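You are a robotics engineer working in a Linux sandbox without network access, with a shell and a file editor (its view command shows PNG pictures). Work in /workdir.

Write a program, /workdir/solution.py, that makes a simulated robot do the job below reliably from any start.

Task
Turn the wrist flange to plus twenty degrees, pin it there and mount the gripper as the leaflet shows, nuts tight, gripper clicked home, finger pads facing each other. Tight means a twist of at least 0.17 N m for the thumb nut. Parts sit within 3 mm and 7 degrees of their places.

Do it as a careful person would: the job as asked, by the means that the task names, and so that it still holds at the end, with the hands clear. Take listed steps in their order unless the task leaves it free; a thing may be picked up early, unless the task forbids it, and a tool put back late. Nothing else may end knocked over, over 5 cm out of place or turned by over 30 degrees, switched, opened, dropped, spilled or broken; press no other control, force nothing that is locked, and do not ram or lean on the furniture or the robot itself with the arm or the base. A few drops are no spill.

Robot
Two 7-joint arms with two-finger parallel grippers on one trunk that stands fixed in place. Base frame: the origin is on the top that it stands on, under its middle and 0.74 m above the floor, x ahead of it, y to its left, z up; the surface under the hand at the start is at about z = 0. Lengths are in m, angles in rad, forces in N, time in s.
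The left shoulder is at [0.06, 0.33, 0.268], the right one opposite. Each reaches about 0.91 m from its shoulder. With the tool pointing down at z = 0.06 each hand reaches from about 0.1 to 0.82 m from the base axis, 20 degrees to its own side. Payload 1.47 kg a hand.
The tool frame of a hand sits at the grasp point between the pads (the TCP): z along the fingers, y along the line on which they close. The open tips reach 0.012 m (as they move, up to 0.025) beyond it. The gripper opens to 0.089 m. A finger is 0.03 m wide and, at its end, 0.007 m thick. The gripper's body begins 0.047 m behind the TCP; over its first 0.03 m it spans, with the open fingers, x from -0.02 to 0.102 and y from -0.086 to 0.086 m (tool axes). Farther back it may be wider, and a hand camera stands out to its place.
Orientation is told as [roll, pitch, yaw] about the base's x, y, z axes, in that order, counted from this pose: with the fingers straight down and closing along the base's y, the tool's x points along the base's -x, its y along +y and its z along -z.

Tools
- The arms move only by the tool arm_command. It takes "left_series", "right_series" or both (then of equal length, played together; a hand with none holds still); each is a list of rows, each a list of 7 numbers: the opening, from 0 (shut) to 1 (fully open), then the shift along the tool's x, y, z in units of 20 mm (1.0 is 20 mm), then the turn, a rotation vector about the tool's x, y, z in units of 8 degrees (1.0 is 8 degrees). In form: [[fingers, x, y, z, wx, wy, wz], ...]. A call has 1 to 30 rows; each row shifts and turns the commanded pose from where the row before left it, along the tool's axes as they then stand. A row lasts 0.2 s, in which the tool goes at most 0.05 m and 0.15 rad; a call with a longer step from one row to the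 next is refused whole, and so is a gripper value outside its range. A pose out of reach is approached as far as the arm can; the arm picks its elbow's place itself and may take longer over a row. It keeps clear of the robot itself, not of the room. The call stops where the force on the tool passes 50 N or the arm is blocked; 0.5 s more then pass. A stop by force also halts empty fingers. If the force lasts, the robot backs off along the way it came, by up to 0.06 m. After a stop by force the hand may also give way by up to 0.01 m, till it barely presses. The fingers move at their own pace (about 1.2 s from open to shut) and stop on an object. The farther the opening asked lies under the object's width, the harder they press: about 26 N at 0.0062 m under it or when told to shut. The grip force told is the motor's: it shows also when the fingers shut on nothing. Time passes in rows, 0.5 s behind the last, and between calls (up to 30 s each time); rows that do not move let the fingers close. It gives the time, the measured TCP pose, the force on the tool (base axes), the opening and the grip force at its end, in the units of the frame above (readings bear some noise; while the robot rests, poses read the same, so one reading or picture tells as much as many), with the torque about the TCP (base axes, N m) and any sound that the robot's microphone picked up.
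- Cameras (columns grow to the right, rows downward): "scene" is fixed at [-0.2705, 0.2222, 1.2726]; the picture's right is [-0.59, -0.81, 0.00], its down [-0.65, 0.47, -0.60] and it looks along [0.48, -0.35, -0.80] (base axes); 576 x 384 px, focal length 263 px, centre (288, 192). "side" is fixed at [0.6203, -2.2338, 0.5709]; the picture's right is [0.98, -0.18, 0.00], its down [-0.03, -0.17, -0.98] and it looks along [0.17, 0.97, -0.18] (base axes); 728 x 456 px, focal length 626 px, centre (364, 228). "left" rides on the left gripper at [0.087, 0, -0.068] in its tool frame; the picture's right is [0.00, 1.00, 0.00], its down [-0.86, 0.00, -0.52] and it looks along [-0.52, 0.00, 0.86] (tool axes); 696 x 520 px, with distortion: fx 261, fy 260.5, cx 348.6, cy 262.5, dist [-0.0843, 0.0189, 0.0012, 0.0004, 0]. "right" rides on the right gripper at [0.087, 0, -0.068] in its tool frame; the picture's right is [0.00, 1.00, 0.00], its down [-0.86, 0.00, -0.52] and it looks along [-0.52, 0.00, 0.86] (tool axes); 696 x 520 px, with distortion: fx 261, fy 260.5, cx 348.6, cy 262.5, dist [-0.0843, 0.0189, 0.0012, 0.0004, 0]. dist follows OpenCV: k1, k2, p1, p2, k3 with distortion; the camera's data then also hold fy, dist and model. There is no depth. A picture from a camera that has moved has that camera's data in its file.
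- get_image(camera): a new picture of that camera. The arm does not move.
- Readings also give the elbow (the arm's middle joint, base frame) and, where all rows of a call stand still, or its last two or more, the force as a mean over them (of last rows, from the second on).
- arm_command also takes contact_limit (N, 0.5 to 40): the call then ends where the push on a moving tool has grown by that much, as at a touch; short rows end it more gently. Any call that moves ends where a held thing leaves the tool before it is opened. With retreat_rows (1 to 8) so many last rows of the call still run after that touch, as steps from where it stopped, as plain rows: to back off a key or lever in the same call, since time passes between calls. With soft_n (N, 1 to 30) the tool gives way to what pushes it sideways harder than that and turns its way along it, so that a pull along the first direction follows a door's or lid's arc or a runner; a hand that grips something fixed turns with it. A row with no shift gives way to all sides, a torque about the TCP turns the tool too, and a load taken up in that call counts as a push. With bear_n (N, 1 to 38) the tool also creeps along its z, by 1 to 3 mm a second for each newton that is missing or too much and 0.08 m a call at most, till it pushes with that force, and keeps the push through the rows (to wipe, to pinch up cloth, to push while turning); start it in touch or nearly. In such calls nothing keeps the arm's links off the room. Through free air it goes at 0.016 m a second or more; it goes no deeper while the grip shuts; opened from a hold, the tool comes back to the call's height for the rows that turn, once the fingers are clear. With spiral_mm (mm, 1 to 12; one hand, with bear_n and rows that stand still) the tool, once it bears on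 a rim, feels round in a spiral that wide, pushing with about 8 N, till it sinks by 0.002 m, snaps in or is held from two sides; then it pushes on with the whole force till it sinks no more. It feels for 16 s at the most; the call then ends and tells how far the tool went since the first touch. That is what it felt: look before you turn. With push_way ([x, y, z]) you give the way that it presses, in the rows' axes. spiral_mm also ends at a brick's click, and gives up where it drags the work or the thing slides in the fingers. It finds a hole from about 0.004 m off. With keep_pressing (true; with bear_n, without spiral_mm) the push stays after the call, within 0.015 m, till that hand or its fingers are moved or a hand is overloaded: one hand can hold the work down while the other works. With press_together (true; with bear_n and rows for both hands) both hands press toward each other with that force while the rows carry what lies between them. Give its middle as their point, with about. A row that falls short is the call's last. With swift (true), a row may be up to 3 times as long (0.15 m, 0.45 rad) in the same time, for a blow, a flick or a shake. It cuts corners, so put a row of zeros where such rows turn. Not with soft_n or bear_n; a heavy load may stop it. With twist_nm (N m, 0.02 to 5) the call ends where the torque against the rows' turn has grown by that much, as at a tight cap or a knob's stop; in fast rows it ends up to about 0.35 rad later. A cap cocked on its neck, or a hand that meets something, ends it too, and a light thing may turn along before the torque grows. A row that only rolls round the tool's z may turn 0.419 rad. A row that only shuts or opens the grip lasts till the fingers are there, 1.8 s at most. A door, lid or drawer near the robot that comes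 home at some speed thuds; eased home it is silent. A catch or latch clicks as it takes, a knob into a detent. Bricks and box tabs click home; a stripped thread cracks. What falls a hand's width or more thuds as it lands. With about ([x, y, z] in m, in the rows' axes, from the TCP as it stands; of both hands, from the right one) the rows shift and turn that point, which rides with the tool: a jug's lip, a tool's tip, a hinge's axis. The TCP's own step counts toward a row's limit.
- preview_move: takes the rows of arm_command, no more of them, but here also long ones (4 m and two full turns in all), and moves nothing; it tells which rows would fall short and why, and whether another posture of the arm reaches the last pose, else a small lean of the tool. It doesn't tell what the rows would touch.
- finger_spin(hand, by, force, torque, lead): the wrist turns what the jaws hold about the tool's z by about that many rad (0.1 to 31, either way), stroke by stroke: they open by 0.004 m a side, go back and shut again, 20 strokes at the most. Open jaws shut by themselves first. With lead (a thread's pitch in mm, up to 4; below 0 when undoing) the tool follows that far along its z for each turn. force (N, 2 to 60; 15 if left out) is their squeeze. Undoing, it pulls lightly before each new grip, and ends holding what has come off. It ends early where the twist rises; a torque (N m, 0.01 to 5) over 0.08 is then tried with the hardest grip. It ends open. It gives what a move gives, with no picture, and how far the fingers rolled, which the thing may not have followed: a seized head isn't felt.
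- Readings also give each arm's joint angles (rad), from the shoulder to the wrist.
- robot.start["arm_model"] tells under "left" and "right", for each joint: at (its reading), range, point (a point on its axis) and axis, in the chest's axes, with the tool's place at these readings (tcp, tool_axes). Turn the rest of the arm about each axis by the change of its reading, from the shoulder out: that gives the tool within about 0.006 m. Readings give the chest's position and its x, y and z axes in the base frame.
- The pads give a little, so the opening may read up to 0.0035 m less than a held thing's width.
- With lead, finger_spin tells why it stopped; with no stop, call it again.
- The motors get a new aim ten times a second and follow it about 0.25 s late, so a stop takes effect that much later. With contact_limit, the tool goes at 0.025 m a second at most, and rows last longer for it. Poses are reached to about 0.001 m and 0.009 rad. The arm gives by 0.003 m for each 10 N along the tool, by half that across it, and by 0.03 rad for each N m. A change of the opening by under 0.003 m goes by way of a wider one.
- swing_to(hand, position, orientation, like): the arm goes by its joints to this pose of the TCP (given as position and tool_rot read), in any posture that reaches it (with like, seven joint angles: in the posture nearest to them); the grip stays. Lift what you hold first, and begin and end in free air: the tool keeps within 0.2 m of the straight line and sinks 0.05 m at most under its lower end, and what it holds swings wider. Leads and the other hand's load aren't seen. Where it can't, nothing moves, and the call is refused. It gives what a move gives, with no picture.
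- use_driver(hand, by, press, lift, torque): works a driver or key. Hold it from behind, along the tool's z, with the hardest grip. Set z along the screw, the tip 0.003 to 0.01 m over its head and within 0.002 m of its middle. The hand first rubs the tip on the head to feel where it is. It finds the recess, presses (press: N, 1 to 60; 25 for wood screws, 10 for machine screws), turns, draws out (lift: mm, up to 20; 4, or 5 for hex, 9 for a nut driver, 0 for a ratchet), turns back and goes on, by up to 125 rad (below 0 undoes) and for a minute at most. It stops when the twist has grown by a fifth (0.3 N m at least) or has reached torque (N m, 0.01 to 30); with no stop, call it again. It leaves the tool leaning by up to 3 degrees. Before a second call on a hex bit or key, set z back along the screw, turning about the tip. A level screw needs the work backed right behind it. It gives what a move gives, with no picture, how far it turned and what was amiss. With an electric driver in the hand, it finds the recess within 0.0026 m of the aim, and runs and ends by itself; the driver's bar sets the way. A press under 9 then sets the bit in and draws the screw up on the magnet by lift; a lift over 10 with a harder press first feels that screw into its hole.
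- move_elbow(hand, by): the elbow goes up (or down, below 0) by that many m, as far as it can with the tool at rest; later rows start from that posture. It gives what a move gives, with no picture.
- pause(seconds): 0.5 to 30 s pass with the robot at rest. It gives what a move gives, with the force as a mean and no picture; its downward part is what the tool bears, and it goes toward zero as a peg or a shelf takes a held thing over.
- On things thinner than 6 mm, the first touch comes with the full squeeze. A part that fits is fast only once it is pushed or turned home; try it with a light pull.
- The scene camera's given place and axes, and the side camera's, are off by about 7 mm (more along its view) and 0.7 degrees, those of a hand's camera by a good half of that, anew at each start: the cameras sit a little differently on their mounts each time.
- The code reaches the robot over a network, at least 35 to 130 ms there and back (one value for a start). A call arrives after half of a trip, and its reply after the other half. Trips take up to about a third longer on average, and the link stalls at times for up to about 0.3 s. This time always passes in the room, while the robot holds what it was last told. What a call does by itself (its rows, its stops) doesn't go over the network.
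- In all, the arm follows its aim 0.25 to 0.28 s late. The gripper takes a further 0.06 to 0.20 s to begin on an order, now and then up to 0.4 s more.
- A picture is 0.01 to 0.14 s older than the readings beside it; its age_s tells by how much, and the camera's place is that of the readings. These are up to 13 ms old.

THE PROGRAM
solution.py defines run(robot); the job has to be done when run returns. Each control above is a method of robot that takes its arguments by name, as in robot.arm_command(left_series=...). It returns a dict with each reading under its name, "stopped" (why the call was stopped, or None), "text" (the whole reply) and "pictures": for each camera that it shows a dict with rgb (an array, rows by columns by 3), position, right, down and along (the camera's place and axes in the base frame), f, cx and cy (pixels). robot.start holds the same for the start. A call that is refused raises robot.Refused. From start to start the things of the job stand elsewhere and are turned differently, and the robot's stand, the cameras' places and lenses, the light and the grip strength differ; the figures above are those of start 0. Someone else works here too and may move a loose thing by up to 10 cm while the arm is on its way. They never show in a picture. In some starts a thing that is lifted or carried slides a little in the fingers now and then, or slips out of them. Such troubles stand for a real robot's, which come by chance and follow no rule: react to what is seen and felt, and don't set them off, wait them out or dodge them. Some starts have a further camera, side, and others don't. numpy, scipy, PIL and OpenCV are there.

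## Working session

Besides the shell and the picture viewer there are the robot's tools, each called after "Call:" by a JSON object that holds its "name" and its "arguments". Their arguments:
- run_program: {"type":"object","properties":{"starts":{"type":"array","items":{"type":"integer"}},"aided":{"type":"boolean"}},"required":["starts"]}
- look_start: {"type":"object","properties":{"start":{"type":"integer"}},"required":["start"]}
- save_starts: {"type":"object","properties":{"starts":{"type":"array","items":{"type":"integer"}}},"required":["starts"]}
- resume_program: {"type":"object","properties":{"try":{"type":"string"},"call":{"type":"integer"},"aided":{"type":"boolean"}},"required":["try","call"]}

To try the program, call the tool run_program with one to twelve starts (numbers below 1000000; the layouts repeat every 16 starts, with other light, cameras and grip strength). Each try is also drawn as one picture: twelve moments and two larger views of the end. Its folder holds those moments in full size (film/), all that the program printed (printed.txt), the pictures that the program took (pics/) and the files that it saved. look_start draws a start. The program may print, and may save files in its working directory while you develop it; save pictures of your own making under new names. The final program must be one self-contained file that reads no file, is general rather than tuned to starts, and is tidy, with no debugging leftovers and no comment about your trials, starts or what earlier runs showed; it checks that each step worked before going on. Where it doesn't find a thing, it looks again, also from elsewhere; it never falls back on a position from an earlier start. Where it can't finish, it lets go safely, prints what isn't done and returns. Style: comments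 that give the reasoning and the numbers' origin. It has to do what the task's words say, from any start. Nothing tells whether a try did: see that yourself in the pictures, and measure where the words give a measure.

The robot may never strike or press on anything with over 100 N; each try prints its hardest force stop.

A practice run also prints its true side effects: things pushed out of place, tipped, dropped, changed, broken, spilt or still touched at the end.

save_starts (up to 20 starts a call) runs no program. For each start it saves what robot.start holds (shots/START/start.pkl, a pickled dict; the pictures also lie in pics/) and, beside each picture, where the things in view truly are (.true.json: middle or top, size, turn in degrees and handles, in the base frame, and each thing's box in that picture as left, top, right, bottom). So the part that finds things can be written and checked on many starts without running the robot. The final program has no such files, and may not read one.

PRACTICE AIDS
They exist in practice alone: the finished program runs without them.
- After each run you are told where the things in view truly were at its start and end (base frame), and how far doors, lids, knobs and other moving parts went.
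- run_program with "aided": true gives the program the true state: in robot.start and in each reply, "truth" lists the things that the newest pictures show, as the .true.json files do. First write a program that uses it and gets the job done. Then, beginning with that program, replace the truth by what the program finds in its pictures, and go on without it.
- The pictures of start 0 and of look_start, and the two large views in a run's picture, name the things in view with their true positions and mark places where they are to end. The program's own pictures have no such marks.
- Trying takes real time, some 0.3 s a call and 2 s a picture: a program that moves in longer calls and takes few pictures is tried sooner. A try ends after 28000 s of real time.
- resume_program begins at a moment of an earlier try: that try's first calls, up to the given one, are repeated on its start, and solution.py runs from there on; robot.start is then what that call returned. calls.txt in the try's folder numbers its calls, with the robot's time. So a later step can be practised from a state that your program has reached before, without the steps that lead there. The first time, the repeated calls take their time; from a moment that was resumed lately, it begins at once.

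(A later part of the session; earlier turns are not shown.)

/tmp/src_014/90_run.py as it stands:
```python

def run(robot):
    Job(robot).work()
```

```bash
cd /workdir && cat src/50_arm.py src/60_bench.py
```

```text
# --------------------------------------------------------------------------------------------
# One arm
# --------------------------------------------------------------------------------------------

FULL_OPENING = 0.089
DOWN = np.diag([-1.0, 1.0, -1.0, 1.0])      # the tool with the fingers straight down, yaw 0
WRIST = (0, 0, -0.25)                       # the wrist joint in the tool's axes, from the arm model
SHOULDERS = {"left": np.array([0.06, 0.33]), "right": np.array([0.06, -0.33])}
TRAVEL_HEIGHT = 0.30                        # a held part then passes over the finished work (0.22 m)


class Setback(Exception):
    """A step did not work out this time."""


def tool_pose(position, yaw):
    """The tool pointing straight down."""
    return pose(*position, yaw) @ DOWN


def aloft(T, height=TRAVEL_HEIGHT):
    return raised(T, max(0.0, height - T[2, 3]))


def steps(path, stride, turn):
    """The poses along a path of waypoints, at most that far and that angle apart."""
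    poses = path[:1]
    for here, goal in itertools.pairwise(path):
        shift, rotation = goal[:3, 3] - here[:3, 3], turn_between(here, goal)
        count = max(1, math.ceil(norm(shift) / stride), math.ceil(norm(rotation) / turn))
        poses += [motion(shift * share) @ here @ motion(turn=rotation * share)
                  for share in np.arange(1, count + 1) / count]
    return poses


class Arm:
    def __init__(self, robot, side, heard):
        self.robot, self.side, self.state = robot, side, robot.start
        self.sign = 1 if side == "left" else -1
        self.shoulder = SHOULDERS[side]
        self.mount = Mount()
        self.heard = heard                  # all sounds so far, a list that both arms add to
        self.load = None                    # the plan by which it holds a part
        self.aim = self.tool                # the commanded pose, which the rows build on
        self.fingers = min(1.0, self.opening / FULL_OPENING)

    @property
    def tool(self):
        turn = Rotation.from_euler("xyz", self.state[f"{self.side}_tool_rot"]).as_rotvec()
        return motion(self.state[f"{self.side}_position"], turn) @ DOWN

    @property
    def opening(self):
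        return self.state[f"{self.side}_gripper_width"]

    @property
    def force(self):
        return np.array(self.state[f"{self.side}_force"])

    @property
    def joints(self):
        return np.array(self.state[f"{self.side}_joint angles"])

    def look(self):
        picture = self.robot.get_image(camera=self.side)["pictures"][self.side]
        return View(picture, self.mount, self.tool, self.opening)

    def posture(self, T):
        """The wrist's bearing and distance from the shoulder, and the hand's twist. The twist is
        about the last joint's angle: zero with the camera outermost, at its stop near a half turn."""
        out = apply(T, WRIST)[:2] - self.shoulder
        bearing = math.atan2(out[1], out[0])
        return np.array([bearing, norm(out), wrap(yaw_of(T @ DOWN) + math.pi - bearing)])

    def over(self, position, twist):
        """The tool pointing down at that position, with that twist."""
        return tool_pose(position, self.posture(tool_pose(position, 0))[0] + math.pi + twist)

    def arc(self, start, end):
        """Waypoints that lead the wrist round the shoulder, and the twist not across its stop."""
        before, after = self.posture(start), self.posture(end)
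        leans = [turn_between(tool_pose((0, 0, 0), yaw_of(T @ DOWN)), T) for T in (start, end)]
        count = math.ceil(max(*abs(after - before)[[0, 2]] / (0.5, 1.5), norm(leans[1] - leans[0]) / 0.6) + 1e-9)
        path = []
        for share in np.arange(1, count) / count:
            bearing, distance, twist = before + share * (after - before)
            T = tool_pose((0, 0, start[2, 3] + share * (end[2, 3] - start[2, 3])), twist + bearing - math.pi)
            T = T @ motion(turn=leans[0] + share * (leans[1] - leans[0]))
            T[:2, 3] = self.shoulder + apply(pose(yaw=bearing), (distance, 0, 0))[:2] - apply(T, WRIST)[:2]
            path.append(T)
        return path + [end]

    def route(self, start, end):
        """Straight up, across over everything, straight down."""
        return [aloft(start), *self.arc(aloft(start), aloft(end)), end]

    def series(self, poses):
        """The rows that lead through the poses, in arm_command's units of 20 mm and 8 degrees."""
        rows = [[self.fingers, *((inverse(A) @ B)[:3, 3] / 0.02).tolist(), *(turn_between(A, B) / (8 * DEG)).tolist()]
                for A, B in itertools.pairwise(poses)]
        return {f"{self.side}_series": rows}

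    def reaches(self, path):
        try:
            reply = self.robot.preview_move(**self.series(steps([self.aim, *path], 4.0, 4.0)))
        except self.robot.Refused:
            log("preview refused")
            return False
        log("preview", reply["text"][:160])
        return "fall short" not in reply["text"]

    def call(self, control, **arguments):
        self.state = control(**arguments)
        self.heard += re.findall(r"\w+", " ".join(re.findall(r"heard: (.*)", self.state["text"])))
        return self.state

    def follow(self, path, stride=0.04, turn=0.14, **options):
        """Run through the waypoints. False if the arm was stopped or fell short."""
        poses = steps([self.aim, *path], stride, turn)
        for begin in range(0, len(poses) - 1, 30):
            piece = poses[begin:begin + 31]
            reply = self.call(self.robot.arm_command, **self.series(piece), **options)
            if reply["stopped"] or "out of reach" in reply["text"]:
                # After a touch the aim stays on the path, as far along as the tool got.
                tool = self.tool
                got = min(steps(piece, stride / 20, turn / 20), key=lambda T: separation(T, tool))
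                self.aim = got if separation(got, tool) < 4 * MM else tool
                return False
            self.aim = piece[-1]
        return True

    def move(self, path, **options):
        if not self.follow(path, **options):
            raise Setback(f"the {self.side} arm was stopped on its way")

    def travel(self, target):
        self.move(self.route(self.aim, target))

    def approach(self, target):
        """Go to a pose close by, making good on the way most of what the arm is off its aim."""
        off_aim = (inverse(self.aim) @ self.tool)[:3, 3], turn_between(self.aim, self.tool)
        self.aim = self.aim @ motion(0.7 * off_aim[0], 0.7 * off_aim[1])
        self.move([target], stride=0.01)

    def push(self, depth, force, stride=1.5 * MM):
        """Go down (or up, below zero) by that much at most. True if that force was met on the way."""
        return not self.follow([raised(self.aim, -depth)], stride=stride, contact_limit=force)

    def feel_in(self, force):
        """Let the robot feel for the hole under the held part and push it in. True if it went in."""
        down = (-self.aim[2, :3]).tolist()
        reply = self.call(self.robot.arm_command, **self.series([self.aim] * 4),
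                          bear_n=force, spiral_mm=4, push_way=down)
        self.aim = motion((self.tool - self.aim)[:3, 3]) @ self.aim
        return "it sank" in reply["text"]

    def relax(self):
        """Take the strain out of the arm, which gives 0.3 mm a newton along the tool, half that across."""
        for _ in range(2):
            if norm(self.force) > 4:
                self.follow([self.aim @ motion(self.force @ self.aim[:3, :3] * (0.15, 0.15, 0.3) * MM)])

    def set_opening(self, width):
        self.fingers = float(np.clip(width / FULL_OPENING, 0, 1))
        self.follow([self.aim])

    def rise(self):
        """Go straight up to the travel height. Where the robot's own body bars that, edge upward
        toward the open space ahead of the shoulder."""
        for aside in (0, 0.02, 0.04, 0.06):
            if self.aim[2, 3] > TRAVEL_HEIGHT - MM or self.follow([aloft(self.aim)]):
                return
            outward = unit(self.shoulder + (0.35, 0) - self.aim[:2, 3])
            self.follow([pose(*aside * outward, 0.02) @ self.aim], stride=0.005, contact_limit=5)

    def unwind(self):
        """Rise and turn the hand away from its stop, where its pose does not tell which way it is wound."""
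        self.rise()
        self.move([self.aim @ motion(turn=(0, 0, 0.2 * self.sign * self.joints[-1]))])

    def straighten(self):
        """Rise, and untwist the upper arm if it has wound up: its first and third joints can turn
        against each other with the tool at rest, till one of them is at its stop."""
        self.rise()
        if abs(self.joints[2]) > 1.2:
            self.follow([aloft(self.aim, TRAVEL_HEIGHT + 0.06)])      # a swing may sink by 0.05 m
            bearing, _, twist = self.posture(self.aim)
            like = [-self.sign * bearing, -0.3, 0, 2.1, 0, 1.3, self.sign * twist]
            log("straighten", self.side, self.joints)
            self.call(self.robot.swing_to, hand=self.side, position=self.aim[:3, 3].tolist(),
                      orientation=Rotation.from_matrix((self.aim @ DOWN)[:3, :3]).as_euler("xyz").tolist(),
                      like=[float(angle) for angle in like])
            log("straightened", self.joints, (self.tool - self.aim)[:3, 3] / MM)

    def park(self):
        """Go out to its own side, where the arm leaves the other one the whole table."""
        rest = self.over(apply(pose(*self.shoulder, TRAVEL_HEIGHT, self.sign * 58 * DEG), (0.44, 0, 0)), 0)
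        if separation(self.aim, rest) > 0.07:
            self.straighten()
            self.travel(rest)


# --------------------------------------------------------------------------------------------
# What is where
# --------------------------------------------------------------------------------------------

UPRIGHT = np.eye(4)
STOCK = {PLATE: 1, GRIPPER: 1, BLOCK: 1, PIN: 1, NUT: 2, FINGER: 2, DOWEL: 1}    # the plainest first
# What a fallen part may lie on: table, the stand's foot, pin block, dial, flange, mounted plate.
LEVELS = np.array([0, 8, 30, 95, 110, 121]) * MM
MIN_CLEARANCE = 1 * MM


@dataclass(eq=False)
class Thing:
    kind: Kind
    pose: np.ndarray
    seat: np.ndarray = None     # where it sits on the flange, once it does

    @property
    def place(self):
        return apply(self.pose, self.kind.key_point)

    @property
    def level(self):
        """The height of what it rests on."""
        return apply(self.pose, self.kind.shape.corners)[:, 2].min()


class Room:
    """What a hand has to keep clear of."""

    def __init__(self, blockers):
        trunk, *others = [apply(T, cloud(STAND_HULL if shape is STAND else shape)) for shape, T in blockers]
        self.things = np.concatenate(others)
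        self.points = np.r_[trunk, self.things]
        self.free_spots, self.prospects = {}, {}    # worked out once, when they are asked for

    def free_spot(self, arm):
        """The roomiest place on the table that is handy for the arm."""
        if arm not in self.free_spots:
            spots = np.array([apply(pose(*arm.shoulder, 0, bearing * DEG), (distance, 0, 0))[:2]
                              for bearing in range(-40, 41, 5) for distance in (0.26, 0.30, 0.34)])
            space = np.array([min(0.12, norm(self.points[:, :2] - spot).min()) for spot in spots])
            self.free_spots[arm] = spots[np.argmax(space - 0.1 * abs(spots[:, 1]) - (abs(spots[:, 1]) > 0.45))]
        return self.free_spots[arm]

    def strain(self, arm, tool, opening, berth=MIN_CLEARANCE):
        """How awkward a pose of the hand is; infinite if it is out of the question."""
        _, distance, twist = arm.posture(tool)
        cramp = min(norm(apply(tool, WRIST)[:2] - shoulder) for shoulder in SHOULDERS.values())
        # The limits are those that preview_move shows; the tool never points upward.
        if cramp < 0.17 or distance > 0.66 or abs(twist) > 2.9 or tool[2, 2] > 0.1:
            return math.inf
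        if lowest(tool, hand_boxes(opening)) < MIN_CLEARANCE:
            return math.inf
        room = clearance(tool, opening, self.points)
        if room < berth or self.meets_wrist(tool):
            return math.inf
        return (8 * MM / room + distance + 40 * max(0, 0.21 - cramp) + 10 * max(0, distance - 0.5)
                + 0.1 * abs(twist) + 3 * max(0, abs(twist) - 2.4) + 1.5 * math.acos(max(-1, min(1, -tool[2, 2]))))

    def meets_wrist(self, tool):
        """The wrist's housing stands out by 0.12 m, to whichever side the arm happens to put it."""
        local = apply(inverse(tool), self.things) - WRIST
        return ((abs(local[:, 2]) < 0.05) & (norm(local[:, :2]) < 0.12)).any()


class Bench:
    """The two arms, and what their cameras have found out about the table."""

    def __init__(self, robot):
        self.heard = []
        self.arms = [Arm(robot, side, self.heard) for side in SHOULDERS]
        self.stand = self.easel = None
        self.stand_for = {}     # each arm's own measure of the stand; they differ by under 1 mm
        self.angle = 0.0
        self.things = []
        self.first_survey = []  # pictures from before any part was moved
        self.fruitless = 0      # surveys in a row that left something unfound
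        self.mirages = []       # places where a part seemed to be and was not

    def use(self, arm):
        """One arm works at a time, with the other out of the way. It comes first in the list."""
        for other in self.arms:
            if other is not arm:
                other.park()
        self.arms.sort(key=lambda other: other is not arm)
        return arm

    def flange(self, arm=None):
        return self.stand_for.get(arm, self.stand) @ pose(yaw=self.angle)

    def loose(self, kind=None):
        return [t for t in self.things if t.seat is None and kind in (None, t.kind)]

    def missing(self):
        return [kind for kind, count in STOCK.items() for _ in range(count - sum(t.kind is kind for t in self.things))]

    def blockers(self, but=None):
        """All that is known, as (shape, pose), beginning with the robot's own trunk."""
        placed = [(TRUNK, UPRIGHT)]
        if self.easel is not None:
            placed += [(EASEL, self.easel)]
        if self.stand is not None:
            placed += [(STAND, self.stand), (FLANGE, self.flange())]
        return placed + [(t.kind.shape, t.pose) for t in self.things if t is not but]

    def survey(self, arm):
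        """Pictures from above that cover the arm's half of the table. While something stays
        unfound, every second survey is made from new places."""
        self.use(arm).fingers = 1.0
        arm.straighten()
        detour = apply(pose(yaw=self.fruitless), (0.03 * (self.fruitless % 2), 0, 0))
        views = []
        for x, y, yaw in ((0.33, 0.42, 180), (0.34, 0.22, 180), (0.34, 0.05, 160), (0.19, 0.13, 95)):
            T = tool_pose(detour + (x, arm.sign * y, TRAVEL_HEIGHT), arm.sign * yaw * DEG)
            if arm.follow(arm.route(arm.aim, T)):
                views.append(arm.look())
        return views

    def find_stand(self, views):
        flange = search(DISC, views, self.blockers())
        if flange is None:
            raise Setback("the wrist flange was not found")
        self.angle = max(np.arange(-45, 46, 2.5) * DEG,
                         key=lambda a: likeness(STAND, flange @ pose(yaw=-a), views, [(FLANGE, flange)], 3) or 0)
        self.stand = flange @ pose(yaw=-self.angle)

    def calibrate(self, arm, overviews):
        """Fit the camera's true place on the hand together with the stand's pose. Close pictures
        from all round fix the camera's offset, and the overviews fix its angles. Returns them all."""
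        views = list(overviews)
        for twist, back, height in ((-120, 20, 180), (-60, 50, 170), (0, 0, 190), (60, 50, 170), (120, 20, 180)):
            T = arm.over((*self.stand[:2, 3], height * MM), twist * DEG) @ pose(-back * MM)
            arm.move(arm.route(arm.aim, T) if twist == -120 else arm.arc(arm.aim, T))
            views.append(arm.look())

        def scene(x):
            arm.mount.error = motion(x[:3], x[3:6])
            stand = self.stand @ pose(x[6], x[7], 0, x[8])
            flange = stand @ pose(yaw=self.angle + x[9])
            return [term for view in views
                    for term in ((view, STAND, stand, [(FLANGE, flange)]), (view, FLANGE, flange, []))]

        spread = [4 * MM, 4 * MM, 6 * MM] + [0.4 * DEG] * 3 + [5 * MM, 5 * MM, 3 * DEG, 3 * DEG]
        x, support = fit(scene, spread, (16, 16, 12, 12, 9, 6, 4, 3, 2, 1.5, 1.5))
        log("calib", arm.side, x[:3] / MM, x[3:6] / DEG, (self.stand @ pose(x[6], x[7]))[:2, 3] / MM, (yaw_of(self.stand) + x[8]) / DEG, (self.angle + x[9]) / DEG, support)
        if support < 0.6:       # a true fit confirms about 0.8 of the edges
            arm.mount.error = np.eye(4)
            raise Setback(f"the {arm.side} camera could not be calibrated on the stand")
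        self.stand = self.stand_for[arm] = self.stand @ pose(x[6], x[7], 0, x[8])
        self.angle += x[9]
        return views

    def get_bearings(self):
        """Find the stand, calibrate both cameras on it, then find the easel and the parts."""
        self.stand, overviews, views = None, [], []
        for arm in self.arms:
            arm.unwind()
        try:
            for arm in list(self.arms):
                own = self.survey(arm)
                overviews += own
                if self.stand is None:
                    self.find_stand(own)
                views += self.calibrate(arm, own)
        except Setback:
            self.fruitless += 1
            raise
        self.easel = find_easel(views, self.blockers())
        for kind in self.missing():
            score, T = self.dowel_in_block(views) if kind is DOWEL else (0, None)
            if score < LIKELY:
                T = search(kind, views, self.blockers())
            if T is not None:
                log("found", kind.name, T[:3, 3] / MM, "true", off(kind, T))
                self.things.append(Thing(kind, T))
        if self.missing():
            self.fruitless += 1
            return
        self.first_survey = overviews
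        for view in overviews:
            view.parts = [(t.kind.shape, t.pose) for t in self.things if t.kind is not BLOCK]

    def dowel_in_block(self, views):
        """(likeness, pose) of the dowel as it comes: standing 8 mm deep in one of the block's holes."""
        found = [(0, None)]
        for block, x in itertools.product(self.loose(BLOCK), (20 * MM, -20 * MM)):
            T = block.pose @ pose(x, 0, 22 * MM)
            close = sorted(views, key=lambda view: norm((view.camera - T)[:3, 3]))[:8]
            T = slide_to_edges(DOWEL.shape, T, close, self.blockers(), (2, 1.5))
            found.append((likeness(DOWEL.shape, T, close, self.blockers()) or 0, T))
        return max(found, key=first)

    def dismiss(self, thing):
        """Forget a thing that turned out not to be where it seemed."""
        self.things.remove(thing)
        self.mirages.append(thing.place)

    def confirm(self, thing, views, least):
        """Refine a loose thing's pose from new pictures. If they show it with less than that
        likeness it has been moved, and is forgotten."""
        shape, blockers = thing.kind.shape, self.blockers(thing)
        T = slide_to_edges(shape, thing.pose, views, blockers, turn=thing.kind.yaw_spread(thing.pose))
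        score = likeness(shape, T, views, blockers)
        log("confirm", thing.kind.name, (T - thing.pose)[:2, 3] / MM, wrap(yaw_of(T @ inverse(thing.pose))) / DEG, score, "true", off(thing.kind, T))
        if score is None:
            return True
        if score < least:
            self.things.remove(thing)
            return False
        if score > LIKELY:
            thing.pose = T
        return True

    def close_views(self, place):
        """Pictures of a place from three sides, taken from as near as is safe."""
        room = Room(self.blockers())
        arm = self.use(min(self.arms, key=lambda arm: abs(norm(place[:2] - arm.shoulder) - 0.3)))
        out = place[:2] - arm.shoulder
        spot = arm.shoulder + unit(out) * np.clip(norm(out), 0.24, 0.58)
        arm.fingers, views = 1.0, []
        arm.straighten()
        for twist in (-1.9, 0.0, 1.9):
            T = arm.over((*spot, place[2] + 0.06), twist)
            while T[2, 3] < TRAVEL_HEIGHT and clearance(T, FULL_OPENING, room.points) < 0.015:
                T = raised(T, 0.02)
            if arm.reaches(arm.route(arm.aim, T)) and arm.follow(arm.route(arm.aim, T)):
                views.append(arm.look())
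        return views

    def examine(self, thing):
        """Tell from close pictures just how a disturbed thing lies. False if it is not there."""
        kind, place, blockers = thing.kind, thing.place, self.blockers(thing)
        views = self.close_views(place)
        levels = [thing.level] + [level for level in LEVELS if 3 * MM < abs(level - thing.level) < 0.02
                                  and ledge(blockers, place + circle(15, 0), level).any()]
        found = [best_pose(kind, raised(rest, level), place, views, blockers) for level in levels for rest in kind.rests]
        # A propped-up pose has more freedom to please the pictures, so it has to do clearly better.
        for _, flat in sorted(found, key=first)[-4:] if views else []:
            T = lean_to_edges(kind.shape, flat, views, blockers)
            if separation(T, flat) > 0.008 and min(abs(Thing(kind, T).level - level) for level in levels) < 2 * MM:
                found.append(((likeness(kind.shape, T, views, blockers) or 0) - 0.1, T))
        score, T = max(found, key=first)
        log("examine", kind.name, [round(f[0], 2) for f in found], T[:3, 3] / MM, T[2, :3], "true", off(kind, T))
        if score < LIKELY:
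            self.dismiss(thing)
        thing.pose = T
        return score >= LIKELY

    def sightings(self, kind, views):
        """The poses at which the pictures seem to show a thing of the kind, the likeliest first."""
        def rank(score, T):
            thing = Thing(kind, T)
            return score - 0.08 * (thing.level > MM) - 0.15 * sum(norm(thing.place - place) < 0.02 for place in self.mirages)

        found = [self.dowel_in_block(views)] if kind is DOWEL else []
        for level in LEVELS:
            found += candidates(kind, kind.rests, level, views, self.blockers())
            ranked = sorted([(rank(score, T), T) for score, T in found if score > 0.45], key=first, reverse=True)
            log("sightings", kind.name, level / MM, [(round(float(score), 2), (T[:3, 3] / MM).round()) for score, T in ranked[:3]])
            if ranked and ranked[0][0] > CERTAIN:
                break
        return [T for _, T in ranked[:3]]

    def look_again(self):
        """Survey the table anew for what is missing, in whatever way it may lie now."""
        views = [view for arm in list(self.arms) for view in self.survey(arm)]
        for thing in self.loose():
            self.confirm(thing, views, LIKELY)
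        for view, earlier in itertools.product(views, self.first_survey):
            if separation(view.camera, earlier.camera) < 0.015:
                view.before = earlier
        for kind in self.missing():
            for T in self.sightings(kind, views):
                self.things.append(Thing(kind, T))
                if self.examine(self.things[-1]):
                    break
        self.fruitless = self.fruitless + 1 if self.missing() else 0
```

```bash
cd /workdir && cat src/70_plan.py
```

```text
# --------------------------------------------------------------------------------------------
# Choosing a grip
# --------------------------------------------------------------------------------------------

FINGER_GAP = 6 * MM         # between an open pad and the part
LIFT = 65 * MM              # straight up by this much, a part is above all the loose ones


@dataclass(eq=False)
class Grip:
    tool: np.ndarray        # the tool's pose in the part's axes
    width: float            # of the part between the pads
    opening: float          # of the fingers as they come and go
    cost: float
    true: bool              # whether the part's pose in the fingers is sure enough to mount it


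@dataclass(eq=False)
class Plan:
    thing: Thing
    arm: Arm
    grip: Grip
    end: np.ndarray         # the part's pose at the end
    seat: np.ndarray        # that place on the flange; None if it is on the table

    @property
    def pick(self):
        return self.thing.pose @ self.grip.tool

    @property
    def place(self):
        return self.end @ self.grip.tool

    @property
    def above(self):
        return raised(self.place, self.thing.kind.entry + 0.03)


def pad_places(thing, hold, frame, lean, tolerant):
    """Yields (cost, tool, middle of the contact) for a hand that closes along the frame's y,
    leans about that line, and reaches as far down as it may, at several places along the part."""
    face, pads = apply(frame, hold.face), hand_boxes(hold.width * MM)[:1]
    line = frame[:3, 1]
    down = unit(line * line[2] - (0, 0, 1))
    square = motion(face.mean(0))
    square[:3, :3] = np.c_[np.cross(line, down), line, down]
    floor = max(thing.level + 1.5 * MM, face[:, 2].mean() - 16 * MM)
    if min(frame[2, 2], abs(thing.pose[2, 2])) > 0.99:
        floor = thing.level + hold.floor * MM
    for slide in np.arange(-42, 43, 3) * MM:
        tool = square @ pose(slide) @ motion(turn=(0, lean, 0)) @ pose(z=-pads[0, 5])
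        sink = min(lowest(tool, pads), lowest(tool, pads + np.array([0, 0, 1, 1, 0, 0]) * FINGER_GAP)) - floor
        tool = motion(down * sink / -down[2]) @ tool
        local = apply(inverse(tool), face)
        # Only what lies 1.5 mm inside the pad's edges counts, for the errors in the part's place.
        contact = (abs(local[:, 0]) < 13.5 * MM) & (abs(local[:, 2] - pads[0, 4:].mean()) < 19.5 * MM)
        extent = norm(np.ptp(local[contact], axis=0)) if contact.any() else 0.0
        if extent > (2.5 if tolerant else 3.5) * MM:
            middle = face[contact].mean(0)
            lever = norm((middle - apply(thing.pose, thing.kind.middle))[:2])
            yield 8 * MM / extent + lever / (15 * MM) + abs(local[contact, 0].mean()) / (30 * MM), tool, middle


def grips(thing, tolerant):
    """Yields the grips of a part as it lies. With tolerant, there are also those that hold it
    off the pads' middle or askew, and the hand's angles go in finer steps."""
    kind, back, fine = thing.kind, inverse(thing.pose), 1 + tolerant
    on_end = abs(thing.pose[2, 2]) > 0.99
    skews = (0, 15, -15, 30, -30) if tolerant and (kind.symmetry or not on_end) else (0,)
    for hold, flip in itertools.product(kind.holds, kind.flips):
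        # The fingers close about level: a round part offers such a line within half a step.
        frames = [frame for frame in (thing.pose @ flip @ frame for frame in hold.frames(24 * fine))
                  if abs(frame[2, 1]) < (0.45 if hold.reach else 0.07)]
        half_length = min(15, hold.reach if on_end or hold.ends else kind.middle[2] / MM)
        for frame, lean in itertools.product(frames, np.linspace(-60, 60, 8 * fine + 1) * DEG):
            places = sorted(pad_places(thing, hold, frame, lean, tolerant), key=first)
            for (cost, tool, middle), skew in itertools.product(places if tolerant else places[:1], skews):
                span = (hold.width / math.cos(skew * DEG) + 2 * half_length * abs(math.tan(skew * DEG))) * MM
                central = norm(apply(back, middle)[:2]) < 8 * MM and lowest(flip @ back @ tool, hand_boxes(span)[:1]) > 0
                yield Grip(back @ about(middle, pose(yaw=skew * DEG)) @ tool, hold.width * MM, span + 2 * FINGER_GAP,
                           cost + abs(skew) / 20 + (not hold.true), hold.true and central and not skew)


def on_table(kind, rest, grip, spot):
    """(cost, pose) of a part that is tilted like the given rest and brought to the spot, in twelve
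    turns. Where the pads reach below it, it may be let go up to 5 mm above the table."""
    heading = math.atan2(rest[1, 2], rest[0, 2])
    rest = pose(yaw=-heading) @ pose(*-apply(rest, kind.middle)[:2], -Thing(kind, rest).level) @ rest
    hover = max(0, 1.4 * MM - min(lowest(rest @ grip.tool, hand_boxes(opening)) for opening in (grip.width, grip.opening)))
    return [(hover / MM, pose(*spot, hover, yaw * DEG) @ rest) for yaw in range(0, 360, 30) if hover < 5 * MM]


class Planner:
    """Chooses the arm, the grip and the place for a part."""

    def __init__(self, bench):
        self.bench = bench
        self.tried = []         # (arm, tool) of the grips so far; where one failed, others go first

    def choose(self, kind):
        """A plan that brings a loose part to a free seat. A part that is hemmed in or has fallen
        over may have to be stood on a free spot first, or at worst be laid there."""
        things = self.bench.loose(kind)
        if not things:
            raise Setback(f"the {kind.name} was not found")
        for tolerant, goals in ((False, [self.seats]), (True, [self.seats, self.stands]), (True, [self.layovers])):
            options = []
            for thing in things:
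                room, offered = Room(self.bench.blockers(thing)), list(grips(thing, tolerant))
                for arm in self.bench.arms:
                    options += self.options(thing, arm, room, offered, goals, MIN_CLEARANCE if tolerant else 4 * MM)
            plan = self.first_in_reach(options)
            if plan:
                return plan
        raise Setback(f"no grip of the {kind.name} is in reach")

    def options(self, thing, arm, room, offered, goals, berth, count=30):
        """(cost, plan) for the handiest distinct grips that suit both the thing and one of the goals."""
        picks = [(grip.cost + room.strain(arm, thing.pose @ grip.tool, grip.opening, berth), grip) for grip in offered]
        options = []
        for cost, grip in sorted(picks, key=first):
            pick = thing.pose @ grip.tool
            if cost == math.inf or len(options) == count:
                break
            if any(separation(pick, plan.pick) < 0.015 and (plan.grip.true or not grip.true) for _, plan in options):
                continue
            end_cost, plan = self.best_end(thing, arm, room, grip, goals)
            if plan:
                repeats = sum(other is arm and separation(pick, T) < 0.03 for other, T in self.tried)
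                options.append((cost + end_cost + 2 * repeats, plan))
        return options

    @staticmethod
    def best_end(thing, arm, room, grip, goals):
        """(cost, plan) for the handiest end within the first of the goals that this grip allows.
        A goal lists ends as (cost, the part's pose, seat)."""
        for goal in goals:
            cost, end, seat = min([(math.inf, None, None)] + [
                (extra + room.strain(arm, end @ grip.tool, grip.opening), end, seat)
                for extra, end, seat in goal(thing, arm, room, grip)], key=first)
            if end is not None:
                return cost, Plan(thing, arm, grip, end, seat)
        return math.inf, None

    def seats(self, thing, arm, _, grip):
        """The goal of a free seat on the flange, in every turn that looks the same."""
        kind, flange = thing.kind, self.bench.flange(arm)
        twins = [t.pose for t in self.bench.things if t.kind is kind and t is not thing]
        return [(0, flange @ seat @ turn @ flip, seat) for seat in SEATS[kind]
                if grip.true and all(norm((flange @ seat - T)[:3, 3]) > 0.02 for T in twins)
                for turn, flip in itertools.product(kind.turns, kind.flips)]

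    @staticmethod
    def stands(thing, arm, room, grip):
        """The goal of standing on a free spot. From its side, only a true grip stands a part up."""
        if not grip.true and thing.pose[2, 2] < 0.9:
            return []
        return [(4 + cost, T, None) for cost, T in on_table(thing.kind, UPRIGHT, grip, room.free_spot(arm))]

    def layovers(self, thing, arm, room, grip):
        """The goal of lying on a free spot, turned so that the next grip can right the part.
        One that is upside down is tipped on its side for that, or else just fetched."""
        kind, spot = thing.kind, room.free_spot(arm)
        upside_down = thing.pose[2, 2] < -0.6
        ends = []
        for tip in (0, 90, -90) if upside_down else (0,):
            rest = thing.pose @ grip.tool @ motion(turn=(0, tip * DEG, 0)) @ inverse(grip.tool)
            for cost, T in on_table(kind, rest, grip, spot):
                if separation(T, thing.pose) > 0.04 and room.strain(arm, T @ grip.tool, grip.opening) < math.inf:
                    ends.append((cost + (20 if upside_down and not tip else self.prospect(Thing(kind, T), arm, room)), T, None))
        return ends

    def prospect(self, thing, arm, room):
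        """The cost of righting a part from the arm's free spot; it depends on where its head points."""
        key = arm, round(math.atan2(thing.pose[1, 2], thing.pose[0, 2]) / (30 * DEG)) % 12
        if key not in room.prospects:
            offered = [grip for grip in grips(thing, True) if grip.true]
            costs = sorted(cost for other in self.bench.arms for cost, _ in self.options(
                thing, other, room, offered, [self.seats, self.stands], 4 * MM, count=3))
            room.prospects[key] = np.mean((costs + [18] * 3)[:3]) if costs else math.inf
        return room.prospects[key]

    def way_in(self, plan):
        """The hand's way to its grip. Near a column or the easel, a leaning hand has more room if
        it comes along its own axis than straight down."""
        low = raised(plan.pick, LIFT)
        slanting = low @ pose(z=-0.06 - 0.08 * norm(low[:2, 2]))
        points = Room(self.bench.blockers(plan.thing)).points
        high = max(aloft(low, slanting[2, 3]), slanting, key=lambda T: clearance(T, FULL_OPENING, points))
        return [high, low, plan.pick]

    def way_out(self, plan):
        """The way from the grip to above the place, no higher than it takes to pass everything by 2 cm."""
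        arm, room = plan.arm, Room(self.bench.blockers(plan.thing))

        def clear(tool):
            local = apply(plan.grip.tool @ inverse(tool), room.points)
            return (not plan.thing.kind.shape.contains(local[norm(local) < 0.1], 0.02).any()
                    and room.strain(arm, tool, plan.grip.width, 0.02) < math.inf)

        high, low, _ = self.way_in(plan)
        for height in np.linspace(0.1, TRAVEL_HEIGHT, 11):
            across = [aloft(high, height), *arm.arc(aloft(high, height), aloft(plan.above, height))]
            if all(map(clear, steps(across, 0.02, 0.2))):
                break
        return [low, high, *across, plan.above]

    def first_in_reach(self, options):
        """The cheapest plan that the robot's own preview confirms, or None."""
        options = sorted(options, key=first)
        for _ in range(30):
            if not options:
                break
            cost, plan = options[0]
            arm, way = self.bench.use(plan.arm), self.way_in(plan)
            log("plan", plan.thing.kind.name, len(options), arm.side, cost, "twist", arm.posture(plan.pick)[2], arm.posture(plan.place)[2], "lean", math.acos(-plan.pick[2, 2] * .999999) / DEG, math.acos(-plan.place[2, 2] * .999999) / DEG, "open", plan.grip.opening / MM, plan.grip.cost, plan.seat is not None)
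            arm.fingers = plan.grip.opening / FULL_OPENING
            arm.straighten()
            if arm.reaches(arm.route(arm.aim, way[0]) + way[1:] + self.way_out(plan)):
                return plan
            options = [(cost, other) for cost, other in options if other.arm is not arm
                       or max(separation(other.pick, plan.pick), separation(other.place, plan.place) / 4) > 0.03]
        return None
```

```bash
cd /workdir && cat src/80_job.py src/90_run.py dev/debug.py dev/dropset.py
```

```text
# --------------------------------------------------------------------------------------------
# The job
# --------------------------------------------------------------------------------------------

SEATED = 2.5 * MM           # a part that shows less than this above its seat is home (3 mm are allowed)
THREAD = 6 * MM             # a nut that is set on its stud has this far to go
TIGHT = 0.25                # N m, safely over the 0.17 N m asked for
TRIES = 8


class Job:
    def __init__(self, robot):
        self.robot, self.bench = robot, Bench(robot)
        self.planner = Planner(self.bench)

    # ---- The flange ----

    def turn_flange(self):
        """Pinch the orange tab and lead it round, until the pictures show the angle asked for."""
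        bench, room = self.bench, Room(self.bench.blockers())

        def on_tab(arm, angle, yaw):
            tool = tool_pose((-62 * MM, 0, 99 * MM + finger_tip(18 * MM)), yaw)     # 4 mm over the dial
            return bench.stand_for[arm] @ pose(yaw=angle) @ tool

        arm, yaw = min(itertools.product(bench.arms, (0, math.pi)),
                       key=lambda way: room.strain(way[0], raised(on_tab(way[0], TARGET_ANGLE / 2, way[1]), 0.03), 0.03))
        bench.use(arm).fingers = 32 * MM / FULL_OPENING
        arm.travel(raised(on_tab(arm, bench.angle, yaw), 0.05))
        self.read_angle(arm, [arm.look()])
        arm.approach(raised(on_tab(arm, bench.angle, yaw), 0.015))
        arm.move([on_tab(arm, bench.angle, yaw)], contact_limit=8)
        arm.set_opening(14 * MM)        # 4 mm under the tab's width: a moderate squeeze
        arm.move([on_tab(arm, a, yaw) for a in np.linspace(bench.angle, TARGET_ANGLE, 11)[1:-1]], contact_limit=15)
        arm.approach(on_tab(arm, TARGET_ANGLE, yaw))
        arm.set_opening(32 * MM)
        arm.move([raised(arm.aim, 0.06)])
        arm.set_opening(FULL_OPENING)
        bench.angle = TARGET_ANGLE
        self.read_angle(arm, [arm.look()])
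        if abs(bench.angle - TARGET_ANGLE) > 1.2 * DEG:     # the pin's play in its two holes
            raise Setback(f"the flange stands at {bench.angle / DEG:.1f} degrees")

    def read_angle(self, arm, views):
        bench = self.bench
        parts = [(t.kind.shape, t.pose) for t in bench.things]
        x, support = fit(lambda x: [(v, FLANGE, bench.flange(arm) @ pose(x[1], x[2], 0, x[0]), parts) for v in views],
                         [3 * DEG, 0.3 * MM, 0.3 * MM])
        bench.angle += x[0]
        log("angle", bench.angle / DEG, x[1:] / MM, support, "true", truth_angle())

    # ---- Picking up and putting down ----

    @staticmethod
    def headroom(plan, T):
        """How far the hand has to rise to be clear of the part at that pose."""
        top = apply(T, plan.thing.kind.shape.corners)[:, 2].max()
        return top - lowest(T @ plan.grip.tool, hand_boxes(plan.grip.opening)[:1])

    def pick(self, plan):
        """Look at the part twice on the way down, since someone may move it, and lift it."""
        bench, arm, thing, grip = self.bench, plan.arm, plan.thing, plan.grip
        arm.travel(self.planner.way_in(plan)[0])
        views = [arm.look()]
        nearby = [t for t in bench.loose() if norm((t.pose - thing.pose)[:2, 3]) < 0.16]
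        if not all([bench.confirm(t, views, DOUBTFUL) for t in nearby]):
            raise Setback(f"things have moved round the {thing.kind.name}")
        headroom = self.headroom(plan, thing.pose)
        arm.move([raised(plan.pick, LIFT), raised(plan.pick, headroom + 0.02)], stride=0.015)
        views.append(arm.look())
        if not bench.confirm(thing, views[1:], DOUBTFUL) or not bench.confirm(thing, views, LIKELY):
            raise Setback(f"the {thing.kind.name} has moved")
        arm.approach(raised(plan.pick, headroom + 5 * MM))
        arm.follow([plan.pick], contact_limit=6)
        if arm.tool[2, 3] > plan.pick[2, 3] + 3 * MM:
            raise Setback(f"the hand did not get down to the {thing.kind.name}")
        arm.approach(plan.pick)
        arm.set_opening(0)
        log("gripped", arm.opening / MM, grip.width / MM, arm.force, (arm.tool - plan.pick)[:3, 3] / MM, arm.joints)
        if not self.holds(plan) or arm.opening > grip.opening - 2 * FINGER_GAP + 3 * MM:
            bench.dismiss(thing)
            raise Setback(f"the fingers did not close on the {thing.kind.name}")
        # The pads centre the part between them; along them it stays where the arm met it.
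        grip.tool = grip.tool @ motion((inverse(plan.pick) @ arm.tool)[:3, 3] * (1, 0, 1))
        log("in hand", peek(arm), off(thing.kind, arm.tool @ inverse(grip.tool)))
        if arm.push(-0.015, 15, 5 * MM):
            raise Setback(f"the {thing.kind.name} is stuck where it is")
        arm.load = plan

    def carry(self, plan):
        plan.arm.move(self.planner.way_out(plan), stride=0.025)

    @staticmethod
    def holds(plan):
        return plan.arm.opening > plan.grip.width - 4.5 * MM        # the pads give by 3.5 mm

    def release(self, plan):
        arm, thing = plan.arm, plan.thing
        arm.relax()
        thing.pose = arm.tool @ inverse(plan.grip.tool)
        arm.set_opening(plan.grip.opening)
        arm.load = None
        arm.move([raised(arm.aim, self.headroom(plan, thing.pose) + 0.02)], stride=0.01)

    def set_down(self, plan):
        """Stand the held part on the table, and see how it came to rest."""
        plan.arm.approach(raised(plan.place, 0.02))
        plan.arm.push(0.03, 3)
        self.release(plan)
        plan.thing.pose = plan.end
        self.bench.examine(plan.thing)

    # ---- Mounting ----

    def clicked(self):
        """Whether the gripper's catch has snapped in, and not popped out since."""
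        return [sound for sound in self.bench.heard if sound in ("snap", "pop")][-1:] == ["snap"]

    def press_till_click(self, arm):
        """Press down, harder each time, unless the gripper's catch holds already. True if it does."""
        for force in (12, 20, 30):
            if not self.clicked():
                arm.push(15 * MM, force, 1 * MM)
                arm.relax()
        return self.clicked()

    def lower_in(self, plan):
        """Press the held part into its seat, feeling for the holes if it stands on their rims."""
        arm, kind = plan.arm, plan.thing.kind

        def gap():
            log("  gap", kind.name, (arm.tool - plan.place)[:3, 3] / MM, arm.force, self.bench.heard[-2:], "true", off(kind, plan.end), "held", off(kind, arm.tool @ inverse(plan.grip.tool)))
            return arm.tool[2, 3] - plan.place[2, 3] - (THREAD if kind is NUT else 0)

        # A finger is not pressed beyond its seat: a push on one jaw can lever the gripper's catch open.
        beyond = -0.3 * MM if kind is FINGER else 6 * MM
        arm.push(gap() + beyond, 6)
        if 0.8 * MM < gap() < kind.entry - 3 * MM and kind is not NUT:      # in, but binding
            arm.push(gap() + beyond, 12)
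        if gap() > 1.5 * MM and not arm.feel_in(12) and gap() > 1.5 * MM:
            return False
        if kind is not GRIPPER:
            return True
        arm.relax()
        self.press_till_click(arm)
        withstands_pull = arm.push(-4 * MM, 5, 0.4 * MM)
        log("pull", withstands_pull, gap())
        self.press_till_click(arm)
        return withstands_pull

    def insert(self, plan):
        arm, kind = plan.arm, plan.thing.kind
        log("in hand", peek(arm), off(kind, arm.tool @ inverse(plan.grip.tool)), arm.joints)
        along_pads = unit(np.cross(plan.place[:3, 1], (0, 0, 1)))       # the only way the part can have slid aside
        for aside in (0, 4 * MM, -4 * MM):
            for height in (14 * MM, 6 * MM):
                arm.approach(motion(aside * along_pads) @ raised(plan.place, kind.entry + height))
            if self.holds(plan) and self.lower_in(plan) and self.holds(plan):
                self.release(plan)
                plan.thing.pose = plan.end
                return
            if not self.holds(plan):
                raise Setback(f"the {kind.name} slipped out of the fingers")
            arm.move([aloft(arm.aim, plan.place[2, 3] + kind.entry + 0.025)], stride=0.005)
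        raise Setback(f"the {kind.name} did not go in")

    def spin_nut(self, plan, way):
        """Spin a nut down (way 1) or off its thread (way -1), with the hand upright over it and two
        turns a call. True if it got tight."""
        arm = plan.arm

        def tips_at(height):
            return apply(plan.end, (0, 0, height + finger_tip(24 * MM)))

        arm.fingers = 34 * MM / FULL_OPENING
        self.stand_hand_up(arm, arm.over(tips_at(0.045), 0))
        arm.approach(arm.over(tips_at(0.032), 0))
        for _ in range(6):
            # Tips at 14 mm stay over the plate's pins while they follow the thread, 1 mm a turn.
            arm.approach(tool_pose(tips_at(14 * MM), yaw_of(arm.aim @ DOWN)))
            arm.call(self.robot.finger_spin, hand=arm.side, by=way * 4 * math.pi, lead=way * 1.0,
                     torque=TIGHT if way > 0 else 2 * TIGHT)
            arm.aim = arm.tool
            log("spin", (arm.tool[:3, 3] - tips_at(0)) / MM, arm.posture(arm.tool)[2], arm.opening / MM, "true", off(NUT, plan.end))
            if arm.state["stopped"]:
                break
        tight = "rose to the torque" in arm.state["text"]
        arm.set_opening(34 * MM)
        arm.move([raised(arm.aim, 0.03)], stride=0.01)
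        arm.unwind()
        return tight

    @staticmethod
    def stand_hand_up(arm, target):
        """Go to an upright pose over the work; a leaning hand first rises to where it can swing."""
        high = target[2, 3] + 0.1 * norm(arm.aim[:2, 2])
        start = aloft(arm.aim, high)
        arm.move([start, *arm.arc(start, aloft(target, high)), target], stride=0.015)

    def inspect(self, arm, thing):
        """Measure, in two pictures from different sides, how far above its place a part sits."""
        bench, shape = self.bench, thing.kind.shape
        top = max(apply(T, s.corners)[:, 2].max() for s, T in bench.blockers() if s not in (TRUNK, EASEL))
        above, twist = (*thing.pose[:2, 3], top + 0.045), np.clip(arm.posture(arm.aim)[2], -2.4, 2.4)
        arm.fingers = 1.0
        self.stand_hand_up(arm, arm.over(above, twist))
        views = [arm.look()]
        arm.move(arm.arc(arm.aim, arm.over(above, twist - math.copysign(2.0, twist))))
        views.append(arm.look())
        self.read_angle(arm, views)
        blockers = bench.blockers(thing)
        x, _ = fit(lambda x: [(view, shape, pose(*x[:3]) @ thing.pose @ pose(yaw=x[3]), blockers) for view in views],
                   [1 * MM, 1 * MM, 5 * MM, thing.kind.yaw_spread(thing.pose) / 4], (9, 6, 4, 3, 2, 1.5, 1.5))
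        T = pose(*x[:3]) @ thing.pose @ pose(yaw=x[3])
        score = likeness(shape, T, views, blockers) or 0
        log("inspect", thing.kind.name, x[:3] / MM, x[3] / DEG, score, "true", off(thing.kind, thing.pose))
        if score < LIKELY:
            bench.things.remove(thing)
            raise Setback(f"the {thing.kind.name} does not show where it was put")
        return x[2]

    def mount(self, kind):
        """Bring one part of the kind to its seat, and check that it sits there."""
        if self.bench.missing():
            self.bench.look_again()
        plan = self.planner.choose(kind)
        self.planner.tried.append((plan.arm, plan.pick))
        self.pick(plan)
        self.carry(plan)
        if plan.seat is None:
            self.set_down(plan)
            raise Setback(f"the {kind.name} had to be set down for another grip")
        self.insert(plan)
        fast = kind is not NUT or self.spin_nut(plan, 1)
        height = self.inspect(plan.arm, plan.thing)
        if height > SEATED or not fast:
            if kind is NUT:
                self.spin_nut(plan, -1)
            plan.thing.pose = raised(plan.end, THREAD if kind is NUT else height)
            raise Setback(f"the {kind.name} did not go home")
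        plan.thing.seat = plan.seat

    def secure_gripper(self):
        """If the catch has popped open under the work on the fingers, press on both their tops."""
        if self.clicked():
            return
        arm = self.bench.arms[0]
        opening = 17 * MM           # each tip then lies over a finger's top, 12 mm off the middle
        top = apply(SEATS[FINGER][0], FINGER.shape.corners)[:, 2].max()
        over = min((self.bench.flange(arm) @ tool_pose((0, 0, top + finger_tip(opening)), yaw * DEG) for yaw in (90, -90)),
                   key=lambda T: abs(arm.posture(T)[2]))
        arm.fingers = opening / FULL_OPENING
        arm.travel(raised(over, 0.02))
        for height in (10 * MM, 5 * MM):
            arm.approach(raised(over, height))
        self.press_till_click(arm)
        arm.move([raised(over, 0.02)], stride=0.005)
        if not self.clicked():
            raise Setback("the gripper's catch did not take")

    # ---- The whole ----

    def clear_hand(self):
        """After a setback: put down what the hand still holds, open it and rise."""
        bench, arm = self.bench, self.bench.arms[0]
        plan = arm.load
        if plan:
            arm.call(self.robot.pause, seconds=2)       # fingers that have lost the part shut
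            if self.holds(plan):
                arm.straighten()
                room = Room(bench.blockers(plan.thing))
                ends = [end for rest in (UPRIGHT, plan.thing.pose)
                        for _, end in on_table(plan.thing.kind, rest, plan.grip, room.free_spot(arm))]
                plan.end = min(ends, key=lambda T: room.strain(arm, T @ plan.grip.tool, plan.grip.opening) - 3 * T[2, 2])
                arm.travel(plan.above)
                self.set_down(plan)
            else:
                log("LOST", truth(plan.thing.kind))
                bench.things.remove(plan.thing)
                arm.load = None
        if arm.fingers * FULL_OPENING < arm.opening - 2 * MM:
            arm.set_opening(arm.opening + 2 * FINGER_GAP)
        arm.straighten()

    def withdraw(self):
        self.clear_hand()
        for arm in self.bench.arms:
            arm.park()

    def attempt(self, step, *arguments):
        """Repeat a step till it works, with the hand cleared after each setback. False if it never did."""
        for tried in range(TRIES):
            try:
                if tried:
                    self.clear_hand()
                step(*arguments)
                return True
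            except (Setback, self.robot.Refused) as setback:
                log("SETBACK", setback, self.bench.arms[0].joints)
                print(f"Setback: {setback}.")
        return False

    def work(self):
        """Take the steps in the leaflet's order. Returns the names of those that were not done."""
        steps = [("find the stand and the parts", self.bench.get_bearings),
                 ("turn the flange to +20 degrees", self.turn_flange)]
        steps += [(f"fit the {ordinal}{kind.name}", self.mount, kind) for kind, seats in SEATS.items()
                  for ordinal in (("first ", "second ") if len(seats) > 1 else ("",))]
        steps += [("make sure that the gripper is clicked home", self.secure_gripper)]
        while steps and self.attempt(*steps[0][1:]):
            del steps[0]
        if not self.attempt(self.withdraw):
            steps += [("take the hands clear",)]
        log("DONE", self.clicked(), self.bench.heard, steps)
        return [first(step) for step in steps]


def run(robot):
    undone = Job(robot).work()
    print("Not done: " + "; ".join(undone) + "." if undone else "The gripper is mounted.")


# ---- development harness ----
import pickle, time
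cv2.setNumThreads(1)
np.set_printoptions(precision=2,suppress=True,linewidth=200)
_D={'truth':{}, 'views':[], 't':0, 'f':None,'n':0}
def log(*a):
    if _D['f'] is None: _D['f']=open('log.txt','w')
    print(f"[{_D['n']} {_D['t']:.0f}s v{len(_D['views'])-1}]",*[round(float(x),2) if isinstance(x,(float,np.floating)) else x for x in a],file=_D['f'],flush=True)
def truth(kind):
    return [(t['centre'],t['yaw'],t['tilt'],t['foot_top_z'][0]) for t in _D['truth'].get(kind.name,[])]
def truth_angle(): return [t['now'] for t in _D['truth'].get('wrist flange',[])]
def off(kind,T,axes=None):
    ts=_D['truth'].get(kind.name,[])
    if not ts: return None
    c=kind.shape.corners; c=apply(T,(c.min(0)+c.max(0))/2); t=min(ts,key=lambda t:norm(t['centre']-c)); d=t['centre']-c
    if axes is not None: d=d@axes[:3,:3]
    return '%s y%.0f t%s'%(np.round(d/MM,1),wrap(t['yaw']-yaw_of(T)/DEG,360/kind.symmetry) if kind.symmetry else 0,t['tilt'])
def _note(r):
    new={}
    for t in r.get('truth') or []: new.setdefault(t['name'],[]).append(t)
    _D['truth'].update(new); _D['fresh']=new
class _Spy:
    def __init__(s,r): s._r=r; s.start=r.start; s.Refused=r.Refused; _note(r.start)
    def __getattr__(s,n):
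        def f(**k):
            _D['n']+=1
            r=getattr(s._r,n)(**k); _note(r); _D['t']=r.get('time',_D['t'])
            if n not in('get_image','preview_move'):
                ex=[l for l in r['text'].split('\n') if not l.startswith(('left_','right_','chest','head pan','time','stops so','left joints allow','right joints allow')) and 'changed by as much' not in l]
                if ex: log('   >',n,' | '.join(ex)[:500])
            return r
        return f
_vi=View.__init__
def _vinit(s,picture,mount,tool,opening):
    _vi(s,picture,mount,tool,opening); s.no=len(_D['views'])
    _D['views'].append(dict(cam={k:v for k,v in picture.items() if k!='rgb'},png=cv2.imencode('.png',picture['rgb'][:,:,::-1])[1],mount=mount,tool=tool,opening=opening,truth=dict(_D['truth']),fresh=_D['fresh'],call=_D['n']))
View.__init__=_vinit
_run=run
def run(robot):
    t0=time.time();c0=time.process_time()
    try: _run(_Spy(robot))
    finally:
        ms=[]
        for v in _D['views']:
            if v['mount'] not in ms: ms.append(v['mount'])
            v['error']=v['mount'].error; v['mount']=ms.index(v['mount'])
        pickle.dump(_D['views'],open('views.pk','wb')); log('real',time.time()-t0,'cpu',time.process_time()-c0)
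def peek(arm):
    if _D['truth']: arm.look()
    return ''
def _drop(job,plan,rng):
    arm=plan.arm; ps=steps([arm.aim,*job.planner.way_out(plan)],0.025,0.14); n=rng.integers(3,len(ps)-1)
    arm.move(ps[1:n]); arm.fingers=(plan.grip.width+5*MM)/FULL_OPENING
    log('DROP',plan.thing.kind.name,n,len(ps),ps[n][:3,3])
    arm.follow((ps[n:]+[ps[-1]]*3)[:3])
def _run(robot):
    rng=np.random.default_rng(int(abs(robot.start['left_position'][1]*1e4+robot.start['pictures']['left']['f']*100)))
    j=Job(robot); b=j.bench; b.get_bearings(); j.attempt(j.turn_flange)
    for kind in (FINGER,NUT,GRIPPER,FINGER,NUT,PIN,DOWEL,PLATE):
        try:
            plan=j.planner.choose(kind); j.pick(plan); _drop(j,plan,rng); b.things.remove(plan.thing); plan.arm.load=None
            plan.arm.rise()
        except Setback as e:
            log('SETBACK',e); b.arms[0].load=None; b.arms[0].set_opening(b.arms[0].opening+.012); b.arms[0].rise()
    log('SURVEY')
    for arm in list(b.arms): b.survey(arm)
    seen=[]
    for v in _D['views'][:-9:-1]:
        for k in SEATS:
            for t in v['fresh'].get(k.name,[]):
                if not any(n==k.name and norm(np.subtract(u['centre'],t['centre']))<.015 for n,u in seen): seen.append((k.name,t))
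    for n,t in sorted(seen,key=lambda s:s[1]['centre'][1]):
        log('CLOSE',n,t['centre'],t['yaw'],t['tilt'],t['foot_top_z'])
        if t['centre'][2]>0 and (t['tilt']>2 or t['foot_top_z'][0]>.003): b.close_views(np.array(t['centre']))
```

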